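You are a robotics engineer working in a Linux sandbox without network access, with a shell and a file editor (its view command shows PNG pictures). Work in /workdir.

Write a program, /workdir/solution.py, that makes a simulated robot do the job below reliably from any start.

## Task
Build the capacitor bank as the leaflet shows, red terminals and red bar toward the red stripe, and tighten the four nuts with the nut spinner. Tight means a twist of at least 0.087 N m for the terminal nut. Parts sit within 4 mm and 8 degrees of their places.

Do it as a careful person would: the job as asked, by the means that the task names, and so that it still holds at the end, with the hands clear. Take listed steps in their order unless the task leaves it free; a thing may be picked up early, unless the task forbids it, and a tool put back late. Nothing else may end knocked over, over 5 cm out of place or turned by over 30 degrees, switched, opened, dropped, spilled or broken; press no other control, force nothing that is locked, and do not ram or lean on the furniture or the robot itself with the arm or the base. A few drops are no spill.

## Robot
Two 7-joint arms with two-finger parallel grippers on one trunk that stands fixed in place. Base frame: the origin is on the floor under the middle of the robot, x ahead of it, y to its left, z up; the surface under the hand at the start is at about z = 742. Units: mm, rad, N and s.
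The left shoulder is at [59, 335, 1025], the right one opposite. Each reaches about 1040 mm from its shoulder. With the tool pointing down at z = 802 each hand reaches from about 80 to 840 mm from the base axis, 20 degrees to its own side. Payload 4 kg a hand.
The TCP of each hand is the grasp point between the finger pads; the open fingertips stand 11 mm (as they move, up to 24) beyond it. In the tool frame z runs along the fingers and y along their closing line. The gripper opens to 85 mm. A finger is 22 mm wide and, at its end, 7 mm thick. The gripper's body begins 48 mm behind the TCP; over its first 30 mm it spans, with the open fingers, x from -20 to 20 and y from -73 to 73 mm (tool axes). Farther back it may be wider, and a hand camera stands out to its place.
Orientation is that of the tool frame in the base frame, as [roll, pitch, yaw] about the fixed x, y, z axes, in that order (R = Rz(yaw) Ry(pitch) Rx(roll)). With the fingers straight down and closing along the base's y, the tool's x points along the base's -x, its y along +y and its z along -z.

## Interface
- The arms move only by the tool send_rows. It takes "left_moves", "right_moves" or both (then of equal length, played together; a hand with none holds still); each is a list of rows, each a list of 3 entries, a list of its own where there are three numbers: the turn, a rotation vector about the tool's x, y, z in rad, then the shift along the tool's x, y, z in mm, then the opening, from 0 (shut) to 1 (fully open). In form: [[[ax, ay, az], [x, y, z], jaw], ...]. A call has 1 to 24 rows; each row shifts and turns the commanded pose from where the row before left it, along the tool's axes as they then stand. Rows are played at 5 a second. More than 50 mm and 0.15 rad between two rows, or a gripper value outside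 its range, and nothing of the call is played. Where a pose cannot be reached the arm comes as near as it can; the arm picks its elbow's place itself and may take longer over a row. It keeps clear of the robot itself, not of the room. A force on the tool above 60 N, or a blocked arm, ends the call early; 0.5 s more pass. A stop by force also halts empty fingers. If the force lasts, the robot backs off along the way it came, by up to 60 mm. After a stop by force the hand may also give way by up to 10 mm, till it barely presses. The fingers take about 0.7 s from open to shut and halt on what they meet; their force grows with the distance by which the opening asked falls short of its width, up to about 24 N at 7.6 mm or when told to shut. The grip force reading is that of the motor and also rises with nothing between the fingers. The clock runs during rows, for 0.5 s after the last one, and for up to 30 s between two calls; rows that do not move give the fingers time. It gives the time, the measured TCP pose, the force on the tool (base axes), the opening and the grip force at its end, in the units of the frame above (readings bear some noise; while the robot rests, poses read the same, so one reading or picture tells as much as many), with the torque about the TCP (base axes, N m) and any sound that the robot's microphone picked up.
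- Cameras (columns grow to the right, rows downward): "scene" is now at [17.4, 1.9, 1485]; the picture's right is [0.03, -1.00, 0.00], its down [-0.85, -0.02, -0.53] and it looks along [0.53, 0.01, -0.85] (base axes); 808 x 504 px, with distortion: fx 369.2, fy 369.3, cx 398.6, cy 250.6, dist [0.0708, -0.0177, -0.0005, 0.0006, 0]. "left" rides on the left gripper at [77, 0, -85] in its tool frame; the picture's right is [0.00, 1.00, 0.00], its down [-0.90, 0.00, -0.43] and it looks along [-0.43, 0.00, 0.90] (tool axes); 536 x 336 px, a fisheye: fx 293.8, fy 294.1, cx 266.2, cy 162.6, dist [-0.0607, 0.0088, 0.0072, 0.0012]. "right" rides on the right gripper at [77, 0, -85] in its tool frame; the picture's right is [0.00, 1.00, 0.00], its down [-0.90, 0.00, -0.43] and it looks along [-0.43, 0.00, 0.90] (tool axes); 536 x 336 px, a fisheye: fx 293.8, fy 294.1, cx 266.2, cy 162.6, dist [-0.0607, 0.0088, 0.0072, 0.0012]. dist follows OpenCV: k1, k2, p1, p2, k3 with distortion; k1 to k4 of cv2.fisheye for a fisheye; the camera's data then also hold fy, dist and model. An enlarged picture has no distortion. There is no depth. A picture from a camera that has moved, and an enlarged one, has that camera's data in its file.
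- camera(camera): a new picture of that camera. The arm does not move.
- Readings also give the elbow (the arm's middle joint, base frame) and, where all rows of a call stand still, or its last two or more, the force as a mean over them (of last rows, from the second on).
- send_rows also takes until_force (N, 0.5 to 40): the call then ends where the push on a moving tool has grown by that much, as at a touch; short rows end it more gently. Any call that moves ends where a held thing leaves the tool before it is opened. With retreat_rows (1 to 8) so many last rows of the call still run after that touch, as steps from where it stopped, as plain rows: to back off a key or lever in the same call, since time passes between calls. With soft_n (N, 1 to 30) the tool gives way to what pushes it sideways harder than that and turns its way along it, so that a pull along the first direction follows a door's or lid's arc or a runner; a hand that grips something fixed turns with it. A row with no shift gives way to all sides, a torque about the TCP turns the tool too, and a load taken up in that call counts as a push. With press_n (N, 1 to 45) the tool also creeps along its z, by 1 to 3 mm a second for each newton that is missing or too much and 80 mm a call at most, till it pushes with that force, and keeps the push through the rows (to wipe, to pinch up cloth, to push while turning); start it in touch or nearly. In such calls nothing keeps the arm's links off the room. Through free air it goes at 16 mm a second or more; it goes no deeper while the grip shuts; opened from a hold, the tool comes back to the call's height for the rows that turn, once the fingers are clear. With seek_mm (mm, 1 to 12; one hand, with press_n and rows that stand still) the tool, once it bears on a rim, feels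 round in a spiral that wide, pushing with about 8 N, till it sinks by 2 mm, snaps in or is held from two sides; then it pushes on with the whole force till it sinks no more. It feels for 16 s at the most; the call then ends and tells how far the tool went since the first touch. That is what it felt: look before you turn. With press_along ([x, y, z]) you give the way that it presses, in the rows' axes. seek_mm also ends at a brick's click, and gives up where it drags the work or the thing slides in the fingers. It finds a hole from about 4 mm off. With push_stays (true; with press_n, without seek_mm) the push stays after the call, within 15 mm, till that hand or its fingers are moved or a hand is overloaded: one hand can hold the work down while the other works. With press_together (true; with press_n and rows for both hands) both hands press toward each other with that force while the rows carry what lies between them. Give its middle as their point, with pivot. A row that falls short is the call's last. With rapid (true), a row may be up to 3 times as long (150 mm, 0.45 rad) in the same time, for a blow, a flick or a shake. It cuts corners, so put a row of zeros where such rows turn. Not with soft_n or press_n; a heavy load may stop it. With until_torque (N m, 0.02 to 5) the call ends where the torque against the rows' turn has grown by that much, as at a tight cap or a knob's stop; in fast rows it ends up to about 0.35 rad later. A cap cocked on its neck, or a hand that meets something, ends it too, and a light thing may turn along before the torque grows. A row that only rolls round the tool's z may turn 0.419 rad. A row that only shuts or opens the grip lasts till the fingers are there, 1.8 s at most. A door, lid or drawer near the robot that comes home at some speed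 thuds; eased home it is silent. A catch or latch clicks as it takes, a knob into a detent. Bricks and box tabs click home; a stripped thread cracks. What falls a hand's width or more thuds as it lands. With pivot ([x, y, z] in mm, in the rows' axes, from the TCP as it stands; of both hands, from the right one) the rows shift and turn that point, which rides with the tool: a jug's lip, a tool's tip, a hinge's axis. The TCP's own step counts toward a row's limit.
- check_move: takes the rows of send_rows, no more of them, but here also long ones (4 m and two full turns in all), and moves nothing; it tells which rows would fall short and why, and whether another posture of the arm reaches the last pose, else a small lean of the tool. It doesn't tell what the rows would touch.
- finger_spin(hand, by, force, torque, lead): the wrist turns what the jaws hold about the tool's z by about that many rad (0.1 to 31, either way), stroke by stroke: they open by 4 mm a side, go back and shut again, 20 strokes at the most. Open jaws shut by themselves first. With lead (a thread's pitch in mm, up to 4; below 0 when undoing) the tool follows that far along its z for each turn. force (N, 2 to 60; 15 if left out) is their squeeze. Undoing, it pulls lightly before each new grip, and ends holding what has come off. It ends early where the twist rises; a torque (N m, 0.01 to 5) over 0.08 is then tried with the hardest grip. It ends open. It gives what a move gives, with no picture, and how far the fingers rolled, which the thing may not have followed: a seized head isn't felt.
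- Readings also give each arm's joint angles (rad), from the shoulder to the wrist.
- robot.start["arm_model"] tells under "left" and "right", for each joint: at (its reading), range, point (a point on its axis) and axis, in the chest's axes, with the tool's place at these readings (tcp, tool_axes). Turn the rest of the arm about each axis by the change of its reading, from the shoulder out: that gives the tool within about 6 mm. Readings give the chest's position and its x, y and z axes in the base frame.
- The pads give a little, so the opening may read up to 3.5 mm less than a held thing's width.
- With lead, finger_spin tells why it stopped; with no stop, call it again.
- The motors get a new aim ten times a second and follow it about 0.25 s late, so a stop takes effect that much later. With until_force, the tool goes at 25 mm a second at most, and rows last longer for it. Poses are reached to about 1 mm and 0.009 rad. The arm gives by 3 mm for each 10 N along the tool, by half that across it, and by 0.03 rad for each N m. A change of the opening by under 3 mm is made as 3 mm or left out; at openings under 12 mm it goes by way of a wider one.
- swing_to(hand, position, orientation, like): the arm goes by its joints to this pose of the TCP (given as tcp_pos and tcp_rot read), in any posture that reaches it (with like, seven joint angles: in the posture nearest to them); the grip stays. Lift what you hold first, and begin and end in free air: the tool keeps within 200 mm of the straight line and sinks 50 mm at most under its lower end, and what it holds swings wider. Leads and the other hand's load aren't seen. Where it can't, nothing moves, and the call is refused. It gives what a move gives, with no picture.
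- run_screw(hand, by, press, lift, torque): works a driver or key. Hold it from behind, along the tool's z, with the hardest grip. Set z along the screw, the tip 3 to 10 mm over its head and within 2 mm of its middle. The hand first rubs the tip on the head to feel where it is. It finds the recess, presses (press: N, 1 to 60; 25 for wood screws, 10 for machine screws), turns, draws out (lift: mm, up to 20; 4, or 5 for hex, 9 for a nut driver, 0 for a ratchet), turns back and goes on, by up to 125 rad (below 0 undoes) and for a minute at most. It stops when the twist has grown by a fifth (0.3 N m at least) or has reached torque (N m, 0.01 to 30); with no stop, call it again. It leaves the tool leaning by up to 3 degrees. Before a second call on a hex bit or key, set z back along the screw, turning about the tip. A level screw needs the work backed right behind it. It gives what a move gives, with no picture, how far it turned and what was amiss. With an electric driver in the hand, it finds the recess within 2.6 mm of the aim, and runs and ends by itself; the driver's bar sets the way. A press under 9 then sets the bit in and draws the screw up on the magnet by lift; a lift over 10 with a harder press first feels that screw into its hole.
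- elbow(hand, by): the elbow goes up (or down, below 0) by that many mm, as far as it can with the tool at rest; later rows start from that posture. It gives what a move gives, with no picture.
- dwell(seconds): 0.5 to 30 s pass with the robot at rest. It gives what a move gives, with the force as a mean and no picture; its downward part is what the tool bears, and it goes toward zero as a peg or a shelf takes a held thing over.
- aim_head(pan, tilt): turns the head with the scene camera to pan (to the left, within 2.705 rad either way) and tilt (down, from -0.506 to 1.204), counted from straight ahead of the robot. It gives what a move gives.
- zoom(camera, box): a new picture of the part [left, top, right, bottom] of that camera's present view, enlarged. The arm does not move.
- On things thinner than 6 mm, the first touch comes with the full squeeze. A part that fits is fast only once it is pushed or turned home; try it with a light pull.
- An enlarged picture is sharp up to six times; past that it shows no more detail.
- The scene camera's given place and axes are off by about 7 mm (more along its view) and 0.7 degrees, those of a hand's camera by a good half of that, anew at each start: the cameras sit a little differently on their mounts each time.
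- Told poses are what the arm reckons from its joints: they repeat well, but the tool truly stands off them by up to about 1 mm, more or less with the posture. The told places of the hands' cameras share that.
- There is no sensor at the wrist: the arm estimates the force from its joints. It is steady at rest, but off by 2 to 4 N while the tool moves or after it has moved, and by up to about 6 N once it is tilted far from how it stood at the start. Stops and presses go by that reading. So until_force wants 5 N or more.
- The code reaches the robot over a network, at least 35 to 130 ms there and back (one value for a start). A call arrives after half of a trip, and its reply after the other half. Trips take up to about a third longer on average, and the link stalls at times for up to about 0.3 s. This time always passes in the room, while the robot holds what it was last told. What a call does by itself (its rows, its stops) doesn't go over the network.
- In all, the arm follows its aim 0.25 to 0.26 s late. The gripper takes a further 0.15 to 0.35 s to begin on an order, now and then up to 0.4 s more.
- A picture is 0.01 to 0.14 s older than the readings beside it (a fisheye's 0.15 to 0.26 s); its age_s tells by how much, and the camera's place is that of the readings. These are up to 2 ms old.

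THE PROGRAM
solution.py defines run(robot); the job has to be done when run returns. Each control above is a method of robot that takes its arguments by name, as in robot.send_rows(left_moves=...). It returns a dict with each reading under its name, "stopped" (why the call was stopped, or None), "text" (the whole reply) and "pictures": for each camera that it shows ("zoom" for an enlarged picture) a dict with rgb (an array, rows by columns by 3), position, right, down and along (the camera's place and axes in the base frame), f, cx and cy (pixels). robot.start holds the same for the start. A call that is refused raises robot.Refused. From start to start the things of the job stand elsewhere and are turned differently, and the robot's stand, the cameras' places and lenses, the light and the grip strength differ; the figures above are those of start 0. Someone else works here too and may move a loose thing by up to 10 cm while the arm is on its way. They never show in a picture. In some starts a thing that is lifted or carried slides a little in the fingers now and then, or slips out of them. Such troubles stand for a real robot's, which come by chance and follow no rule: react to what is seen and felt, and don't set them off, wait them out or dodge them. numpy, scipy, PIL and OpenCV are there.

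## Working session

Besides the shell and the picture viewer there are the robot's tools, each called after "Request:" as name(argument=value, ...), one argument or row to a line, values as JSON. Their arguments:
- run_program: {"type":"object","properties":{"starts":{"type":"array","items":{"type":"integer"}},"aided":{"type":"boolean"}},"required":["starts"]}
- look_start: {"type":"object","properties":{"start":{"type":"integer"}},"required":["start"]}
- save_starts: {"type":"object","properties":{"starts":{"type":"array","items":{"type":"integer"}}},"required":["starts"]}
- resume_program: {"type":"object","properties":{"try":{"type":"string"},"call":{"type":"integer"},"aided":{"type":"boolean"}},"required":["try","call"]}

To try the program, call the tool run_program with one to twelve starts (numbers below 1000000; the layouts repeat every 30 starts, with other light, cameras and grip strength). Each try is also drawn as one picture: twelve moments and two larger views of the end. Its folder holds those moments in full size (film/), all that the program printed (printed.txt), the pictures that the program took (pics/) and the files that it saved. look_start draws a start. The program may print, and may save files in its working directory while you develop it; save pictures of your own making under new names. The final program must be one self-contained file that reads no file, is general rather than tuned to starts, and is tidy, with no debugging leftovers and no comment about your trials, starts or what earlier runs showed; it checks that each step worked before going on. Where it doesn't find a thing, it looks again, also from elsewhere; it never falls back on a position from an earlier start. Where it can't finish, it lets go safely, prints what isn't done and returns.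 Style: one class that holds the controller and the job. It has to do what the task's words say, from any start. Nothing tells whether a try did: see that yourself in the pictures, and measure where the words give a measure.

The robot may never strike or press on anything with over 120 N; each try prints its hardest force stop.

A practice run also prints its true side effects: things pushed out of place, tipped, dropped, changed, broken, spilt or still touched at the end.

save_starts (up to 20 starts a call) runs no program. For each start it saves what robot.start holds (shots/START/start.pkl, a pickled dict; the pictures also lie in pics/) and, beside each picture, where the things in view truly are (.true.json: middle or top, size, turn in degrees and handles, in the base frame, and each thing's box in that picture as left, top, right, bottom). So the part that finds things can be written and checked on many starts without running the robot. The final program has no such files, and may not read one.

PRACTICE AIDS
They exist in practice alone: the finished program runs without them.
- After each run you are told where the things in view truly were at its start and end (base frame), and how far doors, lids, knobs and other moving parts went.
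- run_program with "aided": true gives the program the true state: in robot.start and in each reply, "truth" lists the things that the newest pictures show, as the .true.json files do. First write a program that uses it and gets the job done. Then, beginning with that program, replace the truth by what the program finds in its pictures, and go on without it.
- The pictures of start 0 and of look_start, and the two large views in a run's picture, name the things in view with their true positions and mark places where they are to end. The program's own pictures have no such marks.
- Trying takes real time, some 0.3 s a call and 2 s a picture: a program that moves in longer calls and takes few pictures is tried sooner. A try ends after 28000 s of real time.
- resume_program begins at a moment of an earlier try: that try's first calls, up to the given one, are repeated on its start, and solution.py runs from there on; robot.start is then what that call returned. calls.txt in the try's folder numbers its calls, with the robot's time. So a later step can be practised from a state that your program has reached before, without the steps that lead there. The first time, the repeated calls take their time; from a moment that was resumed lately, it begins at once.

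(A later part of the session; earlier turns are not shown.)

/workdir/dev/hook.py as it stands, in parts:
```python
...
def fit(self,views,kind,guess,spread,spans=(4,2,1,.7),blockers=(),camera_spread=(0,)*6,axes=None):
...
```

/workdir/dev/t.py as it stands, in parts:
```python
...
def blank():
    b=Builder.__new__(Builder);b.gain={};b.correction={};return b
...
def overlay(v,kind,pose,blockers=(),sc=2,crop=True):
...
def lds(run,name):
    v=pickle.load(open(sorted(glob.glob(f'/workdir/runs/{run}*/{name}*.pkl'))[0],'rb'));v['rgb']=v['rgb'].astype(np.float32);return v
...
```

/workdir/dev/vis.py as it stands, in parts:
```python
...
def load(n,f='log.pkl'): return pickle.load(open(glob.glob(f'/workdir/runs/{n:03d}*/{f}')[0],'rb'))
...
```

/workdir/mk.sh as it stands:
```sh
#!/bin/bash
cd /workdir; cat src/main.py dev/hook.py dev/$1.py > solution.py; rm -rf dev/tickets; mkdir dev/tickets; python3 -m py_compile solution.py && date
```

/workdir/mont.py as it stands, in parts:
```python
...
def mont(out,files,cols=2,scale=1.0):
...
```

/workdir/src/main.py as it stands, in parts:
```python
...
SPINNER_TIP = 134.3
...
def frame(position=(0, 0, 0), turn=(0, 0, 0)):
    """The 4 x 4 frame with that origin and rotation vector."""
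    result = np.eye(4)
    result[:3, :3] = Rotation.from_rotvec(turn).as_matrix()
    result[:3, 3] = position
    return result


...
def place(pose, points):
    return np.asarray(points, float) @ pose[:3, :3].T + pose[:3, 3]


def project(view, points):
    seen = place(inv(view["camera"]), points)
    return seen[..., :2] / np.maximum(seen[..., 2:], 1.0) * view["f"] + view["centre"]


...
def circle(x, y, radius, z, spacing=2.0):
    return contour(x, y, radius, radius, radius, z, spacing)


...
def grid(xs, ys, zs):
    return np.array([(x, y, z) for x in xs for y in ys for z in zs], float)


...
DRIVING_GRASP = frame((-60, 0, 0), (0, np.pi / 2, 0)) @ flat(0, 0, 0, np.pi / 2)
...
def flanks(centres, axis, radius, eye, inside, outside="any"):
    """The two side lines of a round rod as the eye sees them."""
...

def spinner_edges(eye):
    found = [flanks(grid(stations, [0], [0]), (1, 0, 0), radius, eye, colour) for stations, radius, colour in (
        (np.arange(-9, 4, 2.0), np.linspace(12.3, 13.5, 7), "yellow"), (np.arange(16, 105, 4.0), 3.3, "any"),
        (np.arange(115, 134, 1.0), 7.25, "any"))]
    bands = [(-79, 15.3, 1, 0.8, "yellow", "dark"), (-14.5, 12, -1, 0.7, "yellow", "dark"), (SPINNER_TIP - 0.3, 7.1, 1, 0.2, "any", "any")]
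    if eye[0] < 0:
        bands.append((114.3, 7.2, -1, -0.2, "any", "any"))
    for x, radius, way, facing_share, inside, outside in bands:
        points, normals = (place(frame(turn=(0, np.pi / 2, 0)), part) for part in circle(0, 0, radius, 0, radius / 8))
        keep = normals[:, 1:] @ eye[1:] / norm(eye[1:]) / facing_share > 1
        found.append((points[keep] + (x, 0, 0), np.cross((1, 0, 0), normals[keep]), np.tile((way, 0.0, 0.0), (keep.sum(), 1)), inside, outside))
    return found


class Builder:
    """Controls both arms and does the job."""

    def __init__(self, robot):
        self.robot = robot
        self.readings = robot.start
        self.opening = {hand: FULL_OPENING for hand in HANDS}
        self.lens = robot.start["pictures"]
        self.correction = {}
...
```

```bash
cd /workdir; cat dev/t.py dev/d5.py; ls runs/014*/ | grep -v bbb | tail -40; ls runs/014*/pics | wc -l; ls runs/012*/pics | wc -l; ls runs/012*/pics | head; head -5 runs/012*/calls.txt | cut -c1-200; cat mont.py
```

```text
import sys,pickle,glob,numpy as np,cv2,time
sys.path[:0]=['/workdir','/workdir/src']
from mont import mont
from main import *
np.set_printoptions(precision=2,suppress=True,linewidth=200)
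def logs(pat='00[78]*'):
    return {f.split('/')[-2]:pickle.load(open(f,'rb')) for f in sorted(glob.glob(f'/workdir/runs/{pat}/log.pkl'))}
KN={'capacitor clamp plate':'plate','brown stud capacitor':'capacitor','cream insulating barrier':'barrier','red bus bar':'red bar','blue bus bar':'blue bar','wooden peg holder':'holder','nut spinner':'spinner','capacitor bank leaflet':'leaflet','terminal nut':'nut'}
def blank():
    b=Builder.__new__(Builder);b.gain={};b.correction={};return b
def bal(v):
    v=dict(v)
    if v['rgb'].dtype==np.uint8: v['rgb']=blank().balanced('x',v['rgb'])
    return v
def truepose(t):
    k=KN[t['name']];T=flat(*t['centre'][:2],t['foot_top_z'][0],np.radians(t['yaw']))
    if k=='leaflet': T=T@flat(0,-96,0)
    if k=='spinner': T=T@flat(-19.5,0,14.5)
    return T
def show(v): return np.clip(v['rgb'][...,::-1]*100,0,255).astype(np.uint8)
def rdtool(rd,h): return frame(rd[h+'_tcp_pos'],Rotation.from_euler('xyz',rd[h+'_tcp_rot']).as_rotvec())
def overlay(v,kind,pose,blockers=(),sc=2,crop=True):
    P,px,n,c=Builder.find_edges(v,kind,pose,0.7,list(blockers)+v.get('gripper',[]))
    im=cv2.resize(show(v),None,fx=sc,fy=sc,interpolation=cv2.INTER_CUBIC);u=project(v,place(pose,P))
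    m=abs(((u-px)*n).sum(1))
    for a,cc,mm in zip(u,c,m): cv2.circle(im,tuple(int(x) for x in np.round((a+.5)*sc-.5)),1+(sc>1),(0,255,0) if cc>.3 and mm<.45 else (255,0,255),-1)
    if crop and len(u):
        c=(u.min(0)+u.max(0))/2*sc;h=(u.max(0)-u.min(0)).max()*sc/2+25
        im=cv2.getRectSubPix(im,(int(2*h),int(2*h)),tuple(map(float,c)));im=cv2.resize(im,(400,400),interpolation=cv2.INTER_AREA)
    return im
def ld(run,name):
    a=list(pickle.load(open(sorted(glob.glob(f'/workdir/runs/{run}*/{name}*.pkl'))[0],'rb')))
    for v in a[0]: v['rgb']=v['rgb'].astype(np.float32)
    return a
def lds(run,name):
    v=pickle.load(open(sorted(glob.glob(f'/workdir/runs/{run}*/{name}*.pkl'))[0],'rb'));v['rgb']=v['rgb'].astype(np.float32);return v
def P6(T): return '(%.2f %.2f %.2f | %.2f %.2f %.2f)'%(*T[:3,3],*np.degrees(Rotation.from_matrix(T[:3,:3]).as_euler('xyz')))
from dims import *
b=blank();ims=[];G=[]
for run,f in (('012','f0334_spinner'),('012','f0339_spinner'),('012','f0346_spinner'),('012','f0351_spinner'),('012','f0359_spinner'),('012','f0373_spinner'),('012','f0380_spinner'),('013','f0380_spinner')):
    V,kind,guess,spread,spans,bl,cs,r,axes=ld(run,f)
    p,q,_=b.fit(V,kind,guess,spread,spans,bl,cs,axes);print(f,'%.2f -> %.2f'%(r[1],q),P6(inv(r[0])@p),'tip',place(inv(V[0]['gripper'][0][0])@p,(134.3,0,0)));ims.append(overlay(V[0],kind,p,sc=3));G.append(['spinner',p,[(v,0) for v in V],[]])
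P=G[-1][1];hold=inv(V[0]['gripper'][0][0])@P
for run,f in (('012','s0383_over'),('013','s0388_over'),('013','s0391_touch'),('013','s0418_out')):
    try: v=lds(run,f)
    except IndexError: print('no',f);continue
    g=v['gripper'][0][0]@hold;p,q,_=b.fit([v],'spinner',g,(1,1.5,1.5,0,0,0),(3,2,1,.7));print(f,'%.2f'%q,P6(inv(g)@p));ims.append(overlay(v,'spinner',p,sc=3));G.append(['spinner',p,[(v,0)],[]])
mont('/tmp/a.png',ims,4,.9)
calls.txt
f0376_nut.jpg
f0376_nut.pkl
f0380_spinner.jpg
f0380_spinner.pkl
f0380_spinnerb.jpg
f0380_spinnerb.pkl
f0380_spinnerbb.jpg
f0380_spinnerbb.pkl
f0440_nut.jpg
f0440_nut.pkl
f0444_spinner.jpg
f0444_spinner.pkl
f0444_spinnerb.jpg
f0444_spinnerb.pkl
f0444_spinnerbb.jpg
f0444_spinnerbb.pkl
film
film.png
pics
printed.txt
s0378_socket.pkl
s0378_socket.png
s0435_end.pkl
s0435_end.png
s0442_socket.pkl
s0442_socket.png
s0500_end.pkl
s0500_end.png
solution.py
16
66
292_zoom.json
292_zoom.png
294_zoom.json
294_zoom.png
300_zoom.json
300_zoom.png
307_zoom.json
307_zoom.png
311_zoom.json
311_zoom.png
1 1.9 s send_rows
2 14.6 s swing_to
3 17.5 s send_rows
4 30.4 s swing_to
5 31.4 s aim_head
import sys,cv2,numpy as np
def mont(out,files,cols=2,scale=1.0):
    ims=[cv2.imread(f) if isinstance(f,str) else f for f in files]
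    ims=[cv2.resize(i,None,fx=scale,fy=scale,interpolation=cv2.INTER_AREA if scale<1 else cv2.INTER_CUBIC) for i in ims]
    h=max(i.shape[0] for i in ims);w=max(i.shape[1] for i in ims)
    rows=(len(ims)+cols-1)//cols
    M=np.zeros((rows*h,cols*w,3),np.uint8)
    for k,i in enumerate(ims):
        M[k//cols*h:k//cols*h+i.shape[0],k%cols*w:k%cols*w+i.shape[1]]=i
    cv2.imwrite(out,M)
if __name__=='__main__':
    mont(sys.argv[1],sys.argv[4:],int(sys.argv[2]),float(sys.argv[3]))
```

View /workdir/runs/014_start43/f0380_spinner.jpg

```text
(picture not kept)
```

```bash
cd /workdir/dev; cat > d6.py <<'E'
from t import *
b=blank();ims=[]
for run,f,s in (('014','f0380_spinner.','s0378_socket'),('014','f0444_spinner.','s0442_socket')):
    a=list(pickle.load(open(glob.glob(f'/workdir/runs/{run}*/{f}pkl')[0],'rb')))
    V,kind,guess,spread,spans,bl,cs,r,axes=a
    for v in V: v['rgb']=v['rgb'].astype(np.float32)
    S=lds(run,s);T=V[0]['gripper'][0][0]
    for views,tag in((V,'wide'),(V+[S],'both')):
      for slide in (-4,0,4,8,13):
        for tilt in (0,):
            g=axes@frame((0,0,slide),(0,tilt,0))@inv(axes)@guess
            p,q,_=b.fit(views,kind,g,(2,1,3,.01,.06,.03),axes=axes);h=inv(T)@p
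            print(f,tag,slide,tilt,'%.2f'%q,'collar',h[:3,3],'tip',place(h,(134.3,0,0)))
            if slide in(0,4) and tag=='both': ims+=[overlay(V[0],kind,p,sc=2),overlay(S,kind,p,sc=2)]
mont('/tmp/a.png',ims,4,.9)
E
python3 d6.py
```

```text
f0380_spinner. wide -4 0 0.65 collar [ 0.36  0.42 59.39] tip [ -0.14   0.15 193.69]
f0380_spinner. wide 0 0 0.57 collar [-0.14  0.36 60.96] tip [  0.63   0.11 195.25]
f0380_spinner. wide 4 0 0.58 collar [-0.49  0.35 61.86] tip [  0.82   0.07 196.15]
f0380_spinner. wide 8 0 0.60 collar [-0.97  0.34 62.87] tip [  0.67   0.08 197.16]
f0380_spinner. wide 13 0 0.57 collar [-1.44  0.25 64.68] tip [  1.93  -0.22 198.94]
f0380_spinner. both -4 0 0.75 collar [ 3.2   0.44 52.46] tip [  2.42  -0.06 186.75]
f0380_spinner. both 0 0 0.67 collar [ 0.04  0.39 60.56] tip [  0.66   0.23 194.86]
f0380_spinner. both 4 0 0.68 collar [-0.12  0.41 60.88] tip [  0.6    0.22 195.17]
f0380_spinner. both 8 0 0.70 collar [ 0.79  0.62 58.11] tip [  1.23  -0.07 192.41]
f0380_spinner. both 13 0 0.65 collar [-1.53  0.53 64.67] tip [  1.96   0.06 198.93]
f0444_spinner. wide -4 0 0.63 collar [-1.14 -0.36 60.44] tip [ -3.85   0.19 194.72]
f0444_spinner. wide 0 0 0.66 collar [-1.98 -0.04 63.98] tip [ -1.59  -0.16 198.28]
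f0444_spinner. wide 4 0 0.66 collar [-2.46 -0.05 65.  ] tip [ -1.75  -0.16 199.3 ]
f0444_spinner. wide 8 0 0.66 collar [-2.85 -0.04 65.78] tip [ -1.89  -0.16 200.07]
f0444_spinner. wide 13 0 0.29 collar [-0.37 -0.24 73.83] tip [ -0.85  -0.08 208.13]
f0444_spinner. both -4 0 0.73 collar [-0.72  0.32 59.92] tip [ -3.62   0.29 194.18]
f0444_spinner. both 0 0 0.69 collar [-1.95  0.08 62.64] tip [ -3.57   0.29 196.93]
f0444_spinner. both 4 0 0.61 collar [-2.47 -0.04 64.84] tip [ -1.8   -0.08 199.14]
f0444_spinner. both 8 0 0.50 collar [-3.27 -0.01 67.37] tip [ -0.55  -0.2  201.64]
f0444_spinner. both 13 0 0.31 collar [ 0.48  0.53 76.11] tip [ -1.31  -0.13 210.39]
```

View /tmp/a.png

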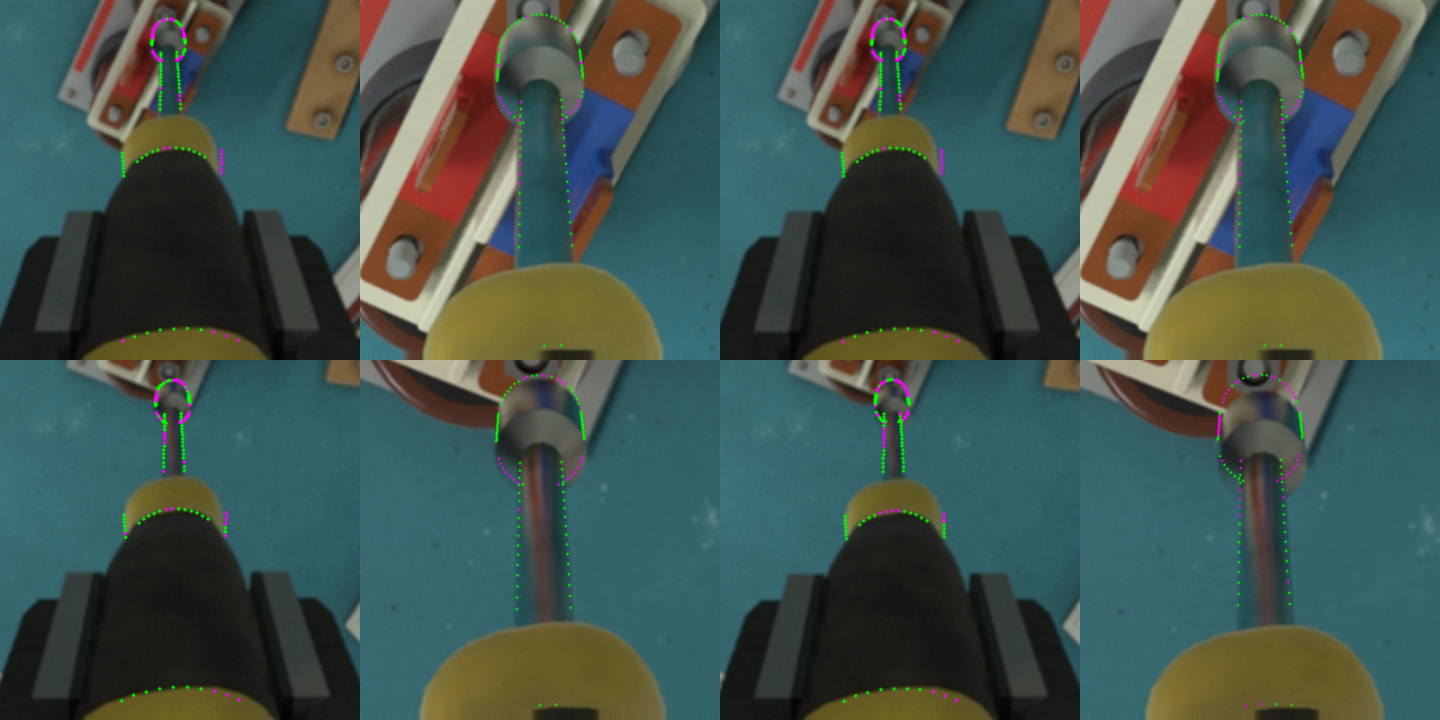

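```bash
cd /workdir/dev; cat > d7.py <<'E'
from t import *
b=blank();ims=[]
for run,s in (('014','s0378_socket'),('014','s0442_socket'),('014','s0435_end'),('014','s0500_end'),('012','s0383_over'),('013','s0388_over')):
    S=lds(run,s);T=S['gripper'][0][0]
    hold=inv(DRIVING_GRASP);best=None
    for tilt in(0,.02,-.02,.04,-.04):
        pads=T@frame((0,0,5));g=pads@frame(turn=(0,tilt,0))@inv(pads)@T@hold
        p,q,_=b.fit([S],'spinner',g,(.5,.5,.2,.004,.02,0),(2.5,1.5,1,.7),axes=pads)
        print(s,tilt,'%.2f'%q,place(inv(T)@p,(134.3,0,0)))
        if best is None or q>best[0]: best=q,p
    p=best[1];c=project(S,place(p,(122,0,0)));r=S['f']*15/280
    sc=470/(2*r);M=np.array([[sc,0,235-c[0]*sc],[0,sc,235-c[1]*sc]])
    im=cv2.warpAffine(np.clip(S['rgb'][...,::-1]*130,0,255).astype(np.uint8),M,(470,470),flags=cv2.INTER_CUBIC)
    for x,col in((114.3,(0,255,255)),(134,(0,0,255))):
        P=np.array([(x,7.2*np.cos(a),7.2*np.sin(a)) for a in np.arange(0,6.28,.26)])
        for u in project(S,place(p,P))@M[:,:2].T+M[:,2]: cv2.circle(im,tuple(int(k) for k in u.round()),1,col,-1)
    ims.append(im)
mont('/tmp/a.png',ims,3,1)
E
python3 d7.py
```

```text
s0378_socket 0 0.75 [  0.77   0.29 194.3 ]
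s0378_socket 0.02 0.75 [  3.37   0.17 194.26]
s0378_socket -0.02 0.65 [ -4.85   0.59 194.22]
s0378_socket 0.04 0.47 [  7.14   0.03 194.17]
s0378_socket -0.04 0.64 [ -4.88   0.67 194.22]
s0442_socket 0 0.73 [ -2.31   0.24 194.3 ]
s0442_socket 0.02 0.45 [  2.45  -0.07 194.28]
s0442_socket -0.02 0.83 [ -3.61   0.38 194.26]
s0442_socket 0.04 0.44 [  6.28   0.12 194.2 ]
s0442_socket -0.04 0.57 [ -8.45   0.59 194.1 ]
s0435_end 0 0.72 [ -0.35   0.28 194.29]
s0435_end 0.02 0.60 [  1.56   0.06 194.24]
s0435_end -0.02 0.80 [ -3.37   0.56 194.26]
s0435_end 0.04 0.33 [  7.24   0.04 194.06]
s0435_end -0.04 0.62 [ -8.6    0.53 194.13]
s0500_end 0 0.82 [ -3.16  -0.18 194.25]
s0500_end 0.02 0.45 [  5.12   0.9  194.18]
s0500_end -0.02 0.81 [ -3.15  -0.18 194.25]
s0500_end 0.04 0.48 [  7.16   1.07 194.1 ]
s0500_end -0.04 0.61 [ -8.59  -0.47 194.12]
s0383_over 0 0.75 [  0.72  -0.3  194.3 ]
s0383_over 0.02 0.56 [  5.16  -0.   194.23]
s0383_over -0.02 0.65 [ -4.32  -0.45 194.25]
s0383_over 0.04 0.54 [  7.25   0.13 194.16]
s0383_over -0.04 0.65 [ -4.54  -0.38 194.25]
s0388_over 0 1.00 [ -2.6   -0.11 194.17]
s0388_over 0.02 1.00 [ -2.53  -0.11 194.19]
s0388_over -0.02 1.00 [ -2.65  -0.12 194.15]
s0388_over 0.04 1.00 [ -2.46  -0.1  194.22]
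s0388_over -0.04 1.00 [ -2.73  -0.12 194.13]
```

View /tmp/a.png

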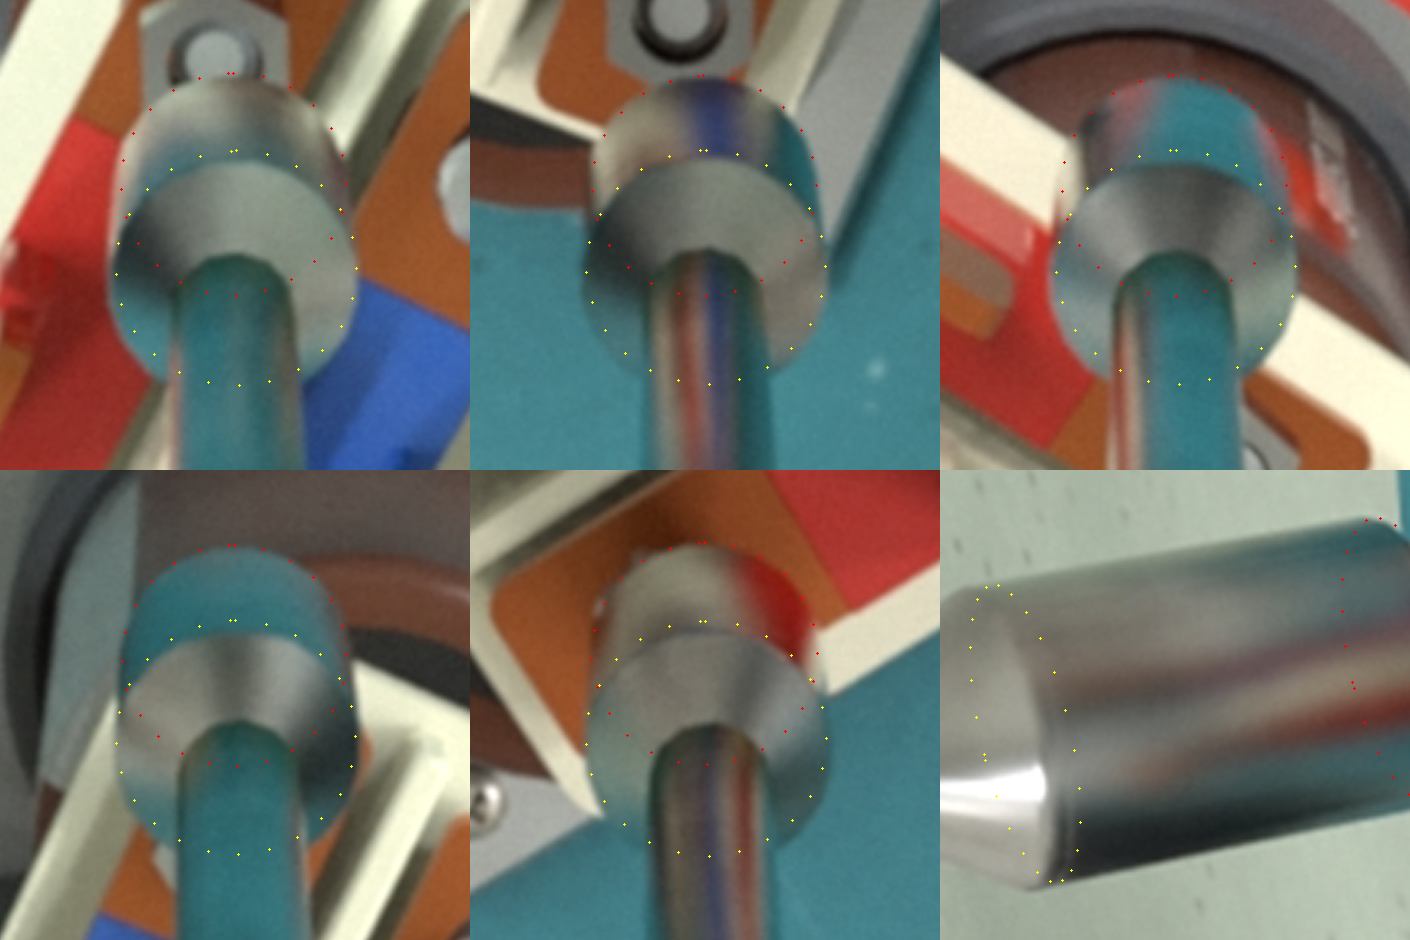

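```bash
cd /workdir; python3 - <<'E'
s=open('src/main.py').read()
a=s.index('def spinner_edges');b=s.index('class Builder')
s=s[:a]+'''def spinner_edges(eye):
    found = [flanks(grid(stations, [0], [0]), (1, 0, 0), radius, eye, colour) for stations, radius, colour in (
        (np.arange(-9, 4, 2.0), np.linspace(12.3, 13.5, 7), "yellow"), (np.arange(16, 105, 4.0), 3.3, "any"),
        (np.arange(114, 134, 1.5), 7.25, "any"))]
    bands = [(-79, 15.3, 1, 0.8, "yellow", "dark"), (-14.5, 12, -1, 0.7, "yellow", "dark"),
             (105.7, 3.3, 1, 0.3, "any", "any"), (112.3, 7.25, 1, -0.8 if eye[0] < -100 else 0.3, "any", "any"),
             (SPINNER_TIP - 0.3, 7.1, 1, 0.2, "any", "any")]
    for x, radius, way, least_facing, inside, outside in bands:
        points, normals = (place(frame(turn=(0, np.pi / 2, 0)), part) for part in circle(0, 0, radius, 0, radius / 8))
        keep = normals[:, 1:] @ eye[1:] / norm(eye[1:]) > least_facing
        found.append((points[keep] + (x, 0, 0), np.cross((1, 0, 0), normals[keep]), np.tile((way, 0.0, 0.0), (keep.sum(), 1)), inside, outside))
    return found


'''+s[b:]
open('src/main.py','w').write(s)
E
cd dev; sed -i 's/for tilt in(0,.02,-.02,.04,-.04)/for tilt in(0,.012,-.012,.024,-.024,.036,-.036)/; s/((114.3,(0,255,255))/((112.3,(0,255,255))/' d7.py; python3 d7.py | awk '{printf "%s ", $0; if(NR%7==0) print ""; }' | sed 's/s0[0-9]*_[a-z]* //2g'; python3 d5.py
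```

```text
s0378_socket 0 0.90 [  0.8    0.26 194.27] 0.012 0.91 [  0.82   0.25 194.27] -0.012 0.92 [  0.8    0.25 194.27] 0.024 0.58 [  6.26   0.11 194.2 ] -0.024 0.48 [ -4.87   0.68 194.23] 0.036 0.58 [  6.39   0.13 194.19] -0.036 0.47 [ -4.87   0.69 194.23] 
s0442_socket 0 0.52 [ -0.31   0.29 194.3 ] 0.012 0.47 [  1.79   0.   194.29] -0.012 0.98 [ -3.53   0.34 194.27] 0.024 0.45 [  2.98  -0.02 194.27] -0.024 0.98 [ -3.52   0.33 194.25] 0.036 0.36 [  6.4    0.21 194.19] -0.036 0.98 [ -3.53   0.34 194.25] 
s0435_end 0 0.61 [ -0.23   0.28 194.28] 0.012 0.53 [  2.09   0.12 194.24] -0.012 0.94 [ -3.34   0.43 194.26] 0.024 0.48 [  5.48   0.11 194.13] -0.024 0.93 [ -3.35   0.41 194.26] 0.036 0.47 [  5.56   0.06 194.14] -0.036 0.93 [ -3.34   0.42 194.26] 
s0500_end 0 0.48 [  0.46  -0.06 194.28] 0.012 0.49 [  2.25  -0.18 194.25] -0.012 0.88 [ -3.18  -0.18 194.25] 0.024 0.43 [  3.32   0.22 194.23] -0.024 0.89 [ -3.18  -0.19 194.25] 0.036 0.36 [  7.14   0.97 194.16] -0.036 0.78 [ -3.38  -0.29 194.26] 
s0383_over 0 0.86 [  0.75  -0.29 194.3 ] 0.012 0.86 [  0.76  -0.29 194.3 ] -0.012 0.86 [  0.75  -0.29 194.3 ] 0.024 0.52 [  6.31  -0.12 194.21] -0.024 0.52 [ -4.36  -0.51 194.25] 0.036 0.54 [  6.37  -0.19 194.2 ] -0.036 0.52 [ -5.15  -0.53 194.23] 
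s0388_over 0 0.65 [ -2.3   -0.09 194.3 ] 0.012 0.65 [ -2.25  -0.09 194.32] -0.012 0.65 [ -2.35  -0.1  194.28] 0.024 0.65 [ -2.21  -0.09 194.33] -0.024 0.65 [ -2.4   -0.1  194.27] 0.036 0.65 [ -2.18  -0.08 194.34] -0.036 0.66 [ -4.3   -0.25 194.33] 
f0334_spinner 0.56 -> 0.61 (0.07 -0.10 0.21 | 0.01 0.00 -0.25) tip [-572.42  216.32  429.03]
f0339_spinner 0.71 -> 0.70 (0.24 -0.03 0.12 | 0.01 0.00 -0.23) tip [-572.24  216.36  429.23]
f0346_spinner 0.78 -> 0.88 (-0.01 -0.13 -0.34 | 0.00 -0.01 -0.18) tip [-572.27  215.88  387.04]
f0351_spinner 0.60 -> 0.68 (0.00 -0.20 0.20 | 0.00 -0.07 -0.13) tip [-322.35   20.2   284.61]
f0359_spinner 0.45 -> 0.82 (0.89 -0.46 0.34 | -0.00 0.09 0.09) tip [-42.47   4.22 270.42]
f0373_spinner 0.70 -> 0.65 (0.32 0.03 0.32 | -0.00 0.06 0.06) tip [  1.12  -0.07 194.51]
f0380_spinner 0.64 -> 0.77 (0.33 -0.09 0.14 | 0.00 -0.03 -0.05) tip [  0.94  -0.33 194.33]
f0380_spinner 0.41 -> 0.67 (0.13 -0.07 -0.01 | -0.00 0.05 -0.13) tip [  0.75  -0.17 194.47]
s0383_over 0.90 (-0.16 0.02 -0.17 | 0.00 0.00 -0.00)
s0388_over 0.75 (1.29 0.35 0.35 | 0.00 0.00 0.00)
s0391_touch 0.75 (0.94 -0.13 0.16 | -0.00 0.00 -0.00)
s0418_out 0.76 (1.23 -0.15 0.35 | -0.00 0.00 -0.00)
```

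```bash
cd /workdir/dev; cat > d6.py <<'E'
from t import *
b=blank();ims=[]
for run,f,s in (('014','f0380_spinner.','s0378_socket'),('014','f0444_spinner.','s0442_socket')):
    a=list(pickle.load(open(glob.glob(f'/workdir/runs/{run}*/{f}pkl')[0],'rb')))
    V,kind,guess,spread,spans,bl,cs,r,axes=a
    for v in V: v['rgb']=v['rgb'].astype(np.float32)
    S=lds(run,s);T=V[0]['gripper'][0][0];guess=T@inv(DRIVING_GRASP);axes=T@frame((0,0,8))
    t=time.time()
    for slide in (-8,-4,0,4,8):
        for tilt in (0,.02,-.02,-.04):
            g=axes@frame((0,0,slide),(0,tilt,0))@inv(axes)@guess
            p,q,_=b.fit(V+[S],kind,g,(.3,.5,2,.004,.02,0),(4,2,1,.7),axes=axes);h=inv(T)@p
            print(f,slide,tilt,'%.2f'%q,'collar',h[:3,3],'tip',place(h,(134.3,0,0)),'*'*int(max(0,q-.6)*50))
            if slide==0 and tilt==(0 if '380' in f else -.02): ims+=[overlay(V[0],kind,p,sc=2),overlay(S,kind,p,sc=2)]
    print(time.time()-t)
mont('/tmp/a.png',ims,4,.9)
E
python3 d6.py
```

```text
f0380_spinner. -8 0 0.80 collar [ 0.56  0.44 58.64] tip [  1.16   0.07 192.94] *********
f0380_spinner. -8 0.02 0.81 collar [ 0.7   0.52 57.92] tip [  1.36  -0.03 192.22] **********
f0380_spinner. -8 -0.02 0.43 collar [-1.05  0.35 58.91] tip [ -4.46   0.29 193.16] 
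f0380_spinner. -8 -0.04 0.34 collar [-2.65  0.15 59.07] tip [-10.57   1.12 193.13] 
f0380_spinner. -4 0 0.79 collar [ 0.41  0.43 59.29] tip [  0.98   0.09 193.59] *********
f0380_spinner. -4 0.02 0.80 collar [ 0.5   0.48 58.61] tip [  1.19   0.02 192.91] *********
f0380_spinner. -4 -0.02 0.44 collar [-1.08  0.41 59.37] tip [ -4.27   0.12 193.64] 
f0380_spinner. -4 -0.04 0.42 collar [-1.48  0.41 58.74] tip [ -5.5    0.35 192.98] 
f0380_spinner. 0 0 0.80 collar [ 0.21  0.38 60.22] tip [  0.73   0.13 194.52] *********
f0380_spinner. 0 0.02 0.80 collar [ 0.19  0.4  60.26] tip [  0.72   0.1  194.56] *********
f0380_spinner. 0 -0.02 0.55 collar [-0.19  0.35 60.18] tip [ -0.9    0.35 194.48] 
f0380_spinner. 0 -0.04 0.43 collar [-1.28  0.37 59.63] tip [ -4.69   0.41 193.89] 
f0380_spinner. 4 0 0.79 collar [ 0.13  0.37 60.42] tip [  0.68   0.13 194.72] *********
f0380_spinner. 4 0.02 0.51 collar [ 1.61  0.14 62.  ] tip [  5.84   0.06 196.23] 
f0380_spinner. 4 -0.02 0.79 collar [ 0.19  0.36 60.33] tip [  0.7    0.15 194.63] *********
f0380_spinner. 4 -0.04 0.42 collar [-1.33  0.33 60.  ] tip [ -4.71   0.28 194.25] 
f0380_spinner. 8 0 0.79 collar [ 0.05  0.38 60.63] tip [  0.64   0.12 194.93] *********
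f0380_spinner. 8 0.02 0.47 collar [ 1.28  0.03 68.16] tip [  4.46   0.22 202.42] 
f0380_spinner. 8 -0.02 0.78 collar [ 0.16  0.37 60.42] tip [  0.67   0.14 194.72] *********
f0380_spinner. 8 -0.04 0.42 collar [-1.51  0.31 61.93] tip [ -5.11   0.23 196.18] 
5.448777437210083
f0444_spinner. -8 0 0.82 collar [-0.66  0.06 59.79] tip [ -3.48   0.25 194.06] ***********
f0444_spinner. -8 0.02 0.48 collar [ 0.9   0.1  57.02] tip [  2.59  -0.14 191.31] 
f0444_spinner. -8 -0.02 0.84 collar [-0.76  0.03 59.96] tip [ -3.52   0.25 194.23] ***********
f0444_spinner. -8 -0.04 0.45 collar [-2.1  -0.03 59.1 ] tip [ -8.36  -0.06 193.25] 
f0444_spinner. -4 0 0.84 collar [-0.82  0.13 60.15] tip [ -3.57   0.24 194.42] ***********
f0444_spinner. -4 0.02 0.50 collar [ 0.73  0.13 57.65] tip [  2.45  -0.2  191.93] 
f0444_spinner. -4 -0.02 0.84 collar [-0.86  0.14 60.23] tip [ -3.58   0.24 194.5 ] ***********
f0444_spinner. -4 -0.04 0.45 collar [-2.23  0.06 59.61] tip [ -8.48  -0.06 193.76] 
f0444_spinner. 0 0 0.69 collar [-0.92  0.24 60.64] tip [ -3.23   0.27 194.92] ****
f0444_spinner. 0 0.02 0.46 collar [ 0.35  0.09 62.1 ] tip [  1.25  -0.14 196.4 ] 
f0444_spinner. 0 -0.02 0.83 collar [-0.98  0.22 60.53] tip [ -3.66   0.23 194.81] ***********
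f0444_spinner. 0 -0.04 0.40 collar [-1.73 -0.13 60.15] tip [ -6.34   0.09 194.37] 
f0444_spinner. 4 0 0.48 collar [ 0.28  0.08 62.33] tip [  1.17  -0.09 196.62] 
f0444_spinner. 4 0.02 0.41 collar [ 0.53  0.05 62.57] tip [  2.13   0.1  196.86] 
f0444_spinner. 4 -0.02 0.82 collar [-1.1   0.2  60.92] tip [ -3.76   0.24 195.19] ***********
f0444_spinner. 4 -0.04 0.83 collar [-1.03  0.21 60.79] tip [ -3.73   0.24 195.06] ***********
f0444_spinner. 8 0 0.43 collar [-0.17 -0.01 68.76] tip [ -0.47  -0.16 203.05] 
f0444_spinner. 8 0.02 0.33 collar [ 1.09  0.12 63.54] tip [  4.22  -0.16 197.8 ] 
f0444_spinner. 8 -0.02 0.82 collar [-1.19  0.2  61.21] tip [ -3.83   0.23 195.48] ***********
f0444_spinner. 8 -0.04 0.82 collar [-1.07  0.18 61.01] tip [ -3.8    0.24 195.28] ***********
5.285780191421509
```

```bash
cd /workdir/dev; cat > d8.py <<'E'
from t import *
b=blank();ims=[]
for run,f,s in (('014','f0380_spinner.','s0378_socket'),('014','f0444_spinner.','s0442_socket')):
    a=list(pickle.load(open(glob.glob(f'/workdir/runs/{run}*/{f}pkl')[0],'rb')))
    V,kind,guess,spread,spans,bl,cs,r,axes=a
    for v in V: v['rgb']=v['rgb'].astype(np.float32)
    S=lds(run,s);T=V[0]['gripper'][0][0];guess=T@inv(DRIVING_GRASP);axes=T@frame((0,0,8))
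    for sp in((.3,.5,2,.004,.02,.003),(.1,.3,2,.004,.02,.003)):
      p=axes@frame(turn=(0,0 if '380' in f else -.02,0))@inv(axes)@guess
      for i in range(16):
        p,q,_=b.fit(V+[S],kind,p,sp,(4,2,1,.7),axes=axes);h=inv(T)@p
        if i%5==0: print(f,i,'%.2f'%q,'collar',h[:3,3],'tip',place(h,(134.3,0,0)))
E
python3 d8.py; sed -n '/def check_hold/,/def let_go/p' ../src/main.py | head -3; grep -n "fit\|pick\|check_hold\|take_sp\|grip\|lower" ../runs/012*/printed.txt | sed -n '1,200p' | awk '/ fit /{c[$2 $4]++; if(c[$2 $4]>1) next} {print}' | cut -c1-200 | tail -45
```

```text
f0380_spinner. 0 0.80 collar [ 0.21  0.38 60.22] tip [  0.73   0.13 194.52]
f0380_spinner. 5 0.79 collar [ 0.19  0.48 60.27] tip [  0.72   0.07 194.57]
f0380_spinner. 10 0.79 collar [ 0.19  0.48 60.29] tip [  0.71   0.07 194.59]
f0380_spinner. 15 0.79 collar [ 0.19  0.49 60.3 ] tip [  0.71   0.05 194.59]
f0380_spinner. 0 0.80 collar [ 0.2   0.3  60.24] tip [  0.73   0.16 194.53]
f0380_spinner. 5 0.79 collar [ 0.2   0.48 60.28] tip [  0.72   0.06 194.57]
f0380_spinner. 10 0.79 collar [ 0.2   0.48 60.26] tip [  0.72   0.07 194.56]
f0380_spinner. 15 0.79 collar [ 0.2   0.47 60.26] tip [  0.72   0.07 194.55]
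f0444_spinner. 0 0.83 collar [-0.97  0.22 60.52] tip [ -3.66   0.23 194.8 ]
f0444_spinner. 5 0.82 collar [-0.89  0.34 60.37] tip [ -3.62   0.21 194.64]
f0444_spinner. 10 0.80 collar [-0.84  0.34 60.28] tip [ -3.6    0.21 194.55]
f0444_spinner. 15 0.80 collar [-0.8   0.34 60.22] tip [ -3.59   0.21 194.49]
f0444_spinner. 0 0.83 collar [-1.02  0.15 60.59] tip [ -3.68   0.24 194.86]
f0444_spinner. 5 0.81 collar [-1.    0.37 60.56] tip [ -3.67   0.2  194.84]
f0444_spinner. 10 0.80 collar [-0.99  0.39 60.55] tip [ -3.66   0.2  194.82]
f0444_spinner. 15 0.81 collar [-0.98  0.39 60.53] tip [ -3.66   0.2  194.81]
    def check_hold(self, hand):
        """Measures how the held thing sits in the fingers; tells whether it is still there."""
        if not self.holds(hand):
16:   [274] fit stud q=0.90 (426.0 82.7 842.1 | 0.0 0.0 -92.9) d=(-0.7 0.1 -0.0 | 0.0 0.0 0.0)
17:   [279] fit nut q=1.00 (425.6 82.5 867.1 | -0.0 0.1 -35.8) d=(0.5 -0.4 0.1 | 0.1 0.1 -0.1)
18:[279 t466] check_hold left -> True
20:[281 t468] lower left (426.2 82.8 862.4 | 180.0 0.0 114.4) 5 -> 3.94 F [-0.9, 0.6, 0.6] w 10.1
24:[284 t479] grip left 15 -> 15.20 F [-2.4, -0.5, 1.0] w 15.2
26:   [287] fit nut q=0.97 (426.1 82.9 841.2 | 0.0 0.0 26.3) d=(0.2 0.1 0.2 | 0.0 0.0 0.2)
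30:   [291] fit holder q=1.00 (551.1 106.2 741.6 | 0.0 0.0 -79.2) d=(-0.4 1.4 -0.3 | 0.0 0.0 0.8)
32:   [293] fit nut q=0.30 (539.0 167.6 757.5 | 0.0 0.0 -80.0) d=(0.4 -0.4 -0.0 | 0.0 0.0 -0.8)
35:   [295] fit nut q=1.00 (547.1 127.0 757.7 | 0.0 0.0 -79.3) d=(-0.2 0.0 0.2 | 0.0 0.0 -0.1)
39:   [300] fit nut q=1.00 (547.2 126.6 758.0 | 0.0 0.0 -79.0) d=(0.5 -0.0 0.2 | 0.0 0.0 0.3)
42:[305 t512] lower left (547.2 126.6 782.3 | 180.0 0.0 71.0) -> -0.97 F [-0.7, 0.2, 2.6] w 19.9
43:[307 t514] grip left 0 -> 10.10 F [-0.7, 0.4, 2.1] w 10.1
44:   [310] fit nut q=1.00 (547.2 127.4 781.3 | -0.3 -0.0 -79.1) d=(-1.0 0.9 -0.2 | -0.0 -0.2 -0.5)
45:[310 t516] check_hold left -> True
46:[310 t516] pick left nut (0.0 0.0 24.3 | 180.0 0.0 150.0) -> True
47:   [314] fit stud q=0.67 (445.4 18.7 842.1 | 0.0 0.0 -92.9) d=(0.3 0.7 -0.0 | 0.0 0.0 0.0)
48:   [319] fit nut q=0.95 (444.3 20.6 866.8 | 0.2 -0.3 -41.3) d=(-0.7 -0.0 -0.2 | 0.0 -0.1 -0.2)
49:[319 t528] check_hold left -> True
51:[321 t531] lower left (446.0 17.0 862.7 | -180.0 0.0 109.6) 5 -> 3.70 F [-2.1, 0.7, 2.4] w 10.1
55:[324 t542] grip left 15 -> 15.20 F [-2.1, 0.0, 2.2] w 15.2
57:   [327] fit nut q=1.00 (444.8 18.8 841.2 | 0.0 0.0 20.8) d=(-0.5 0.3 0.1 | 0.0 0.0 0.1)
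62:   [334] fit spinner q=0.56 (485.9 -267.0 754.3 | 0.0 2.2 13.1) d=(1.3 1.8 0.2 | -0.0 0.0 1.1)
65:   [339] fit spinner q=0.71 (485.8 -266.6 754.2 | -0.0 2.2 12.9) d=(-0.1 0.4 -0.1 | 0.0 0.0 -0.1)
66:[341 t578] lower right (486.3 -266.5 767.7 | 180.0 2.2 12.9) -> 0.36 F [-1.3, 0.7, -1.1] w 50.0
67:[343 t581] grip right 0 -> 27.20 F [-1.4, 0.4, 0.3] w 27.2
68:   [346] fit spinner q=0.78 (485.7 -267.1 796.6 | -0.0 2.1 13.1) d=(0.0 -0.2 -0.8 | 0.0 0.2 0.2)
69:[346 t583] check_hold right -> True
70:[346 t583] pick right spinner (0.0 0.0 13.5 | 180.0 0.0 0.0) -> True
71:   [351] fit spinner q=0.60 (422.8 13.5 1029.4 | 100.4 88.9 -0.0) d=(-0.0 0.6 0.3 | -0.0 0.0 0.5)
84:[351 t599] check_hold right -> True
85:   [359] fit spinner q=0.45 (422.8 13.6 1030.6 | 129.9 88.9 29.5) d=(-0.2 -0.1 0.0 | -0.0 0.7 -0.1)
86:[361 t620] lower left (421.8 13.0 1090.6 | -179.3 -0.8 -10.4) -> -1.66 F [-1.4, 0.6, 3.0] w 60.0
87:[363 t622] grip left 0 -> 29.30 F [-1.4, 1.2, 2.2] w 29.3
88:[364 t624] grip right 50 -> 50.00 F [1.4, -1.0, 0.3] w 50.0
89:[370 t642] take_spinner left -> None
91:   [373] fit spinner q=0.70 (403.9 335.1 1120.2 | 117.1 89.6 116.9) d=(-0.1 0.4 -0.0 | -0.0 0.1 0.3)
104:[373 t644] check_hold left -> True
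105:   [378] fit nut q=1.00 (426.1 82.6 841.2 | 0.0 0.0 26.8) d=(-0.1 -0.3 0.0 | 0.0 0.0 0.6)
106:   [380] fit spinner q=0.64 (425.5 84.1 1006.0 | 146.2 89.7 21.7) d=(-0.2 0.2 -0.2 | -0.0 0.0 0.0)
119:[380 t659] check_hold left -> True
146:   [391] fit spinner q=0.31 (427.7 93.5 997.7 | 53.2 85.7 50.4) d=(-1.1 -1.2 0.5 | 0.0 -0.2 0.6)
159:[391 t734] check_hold left -> True
160:   [396] fit nut q=0.57 (444.4 20.2 841.2 | 0.0 0.0 1.0) d=(0.1 1.5 0.0 | 0.0 0.0 -19.8)
161:   [398] fit spinner q=0.32 (442.6 19.4 1005.9 | 99.0 89.1 -30.6) d=(-1.0 -1.2 0.3 | 0.0 -0.1 0.6)
174:[398 t745] check_hold left -> True
```

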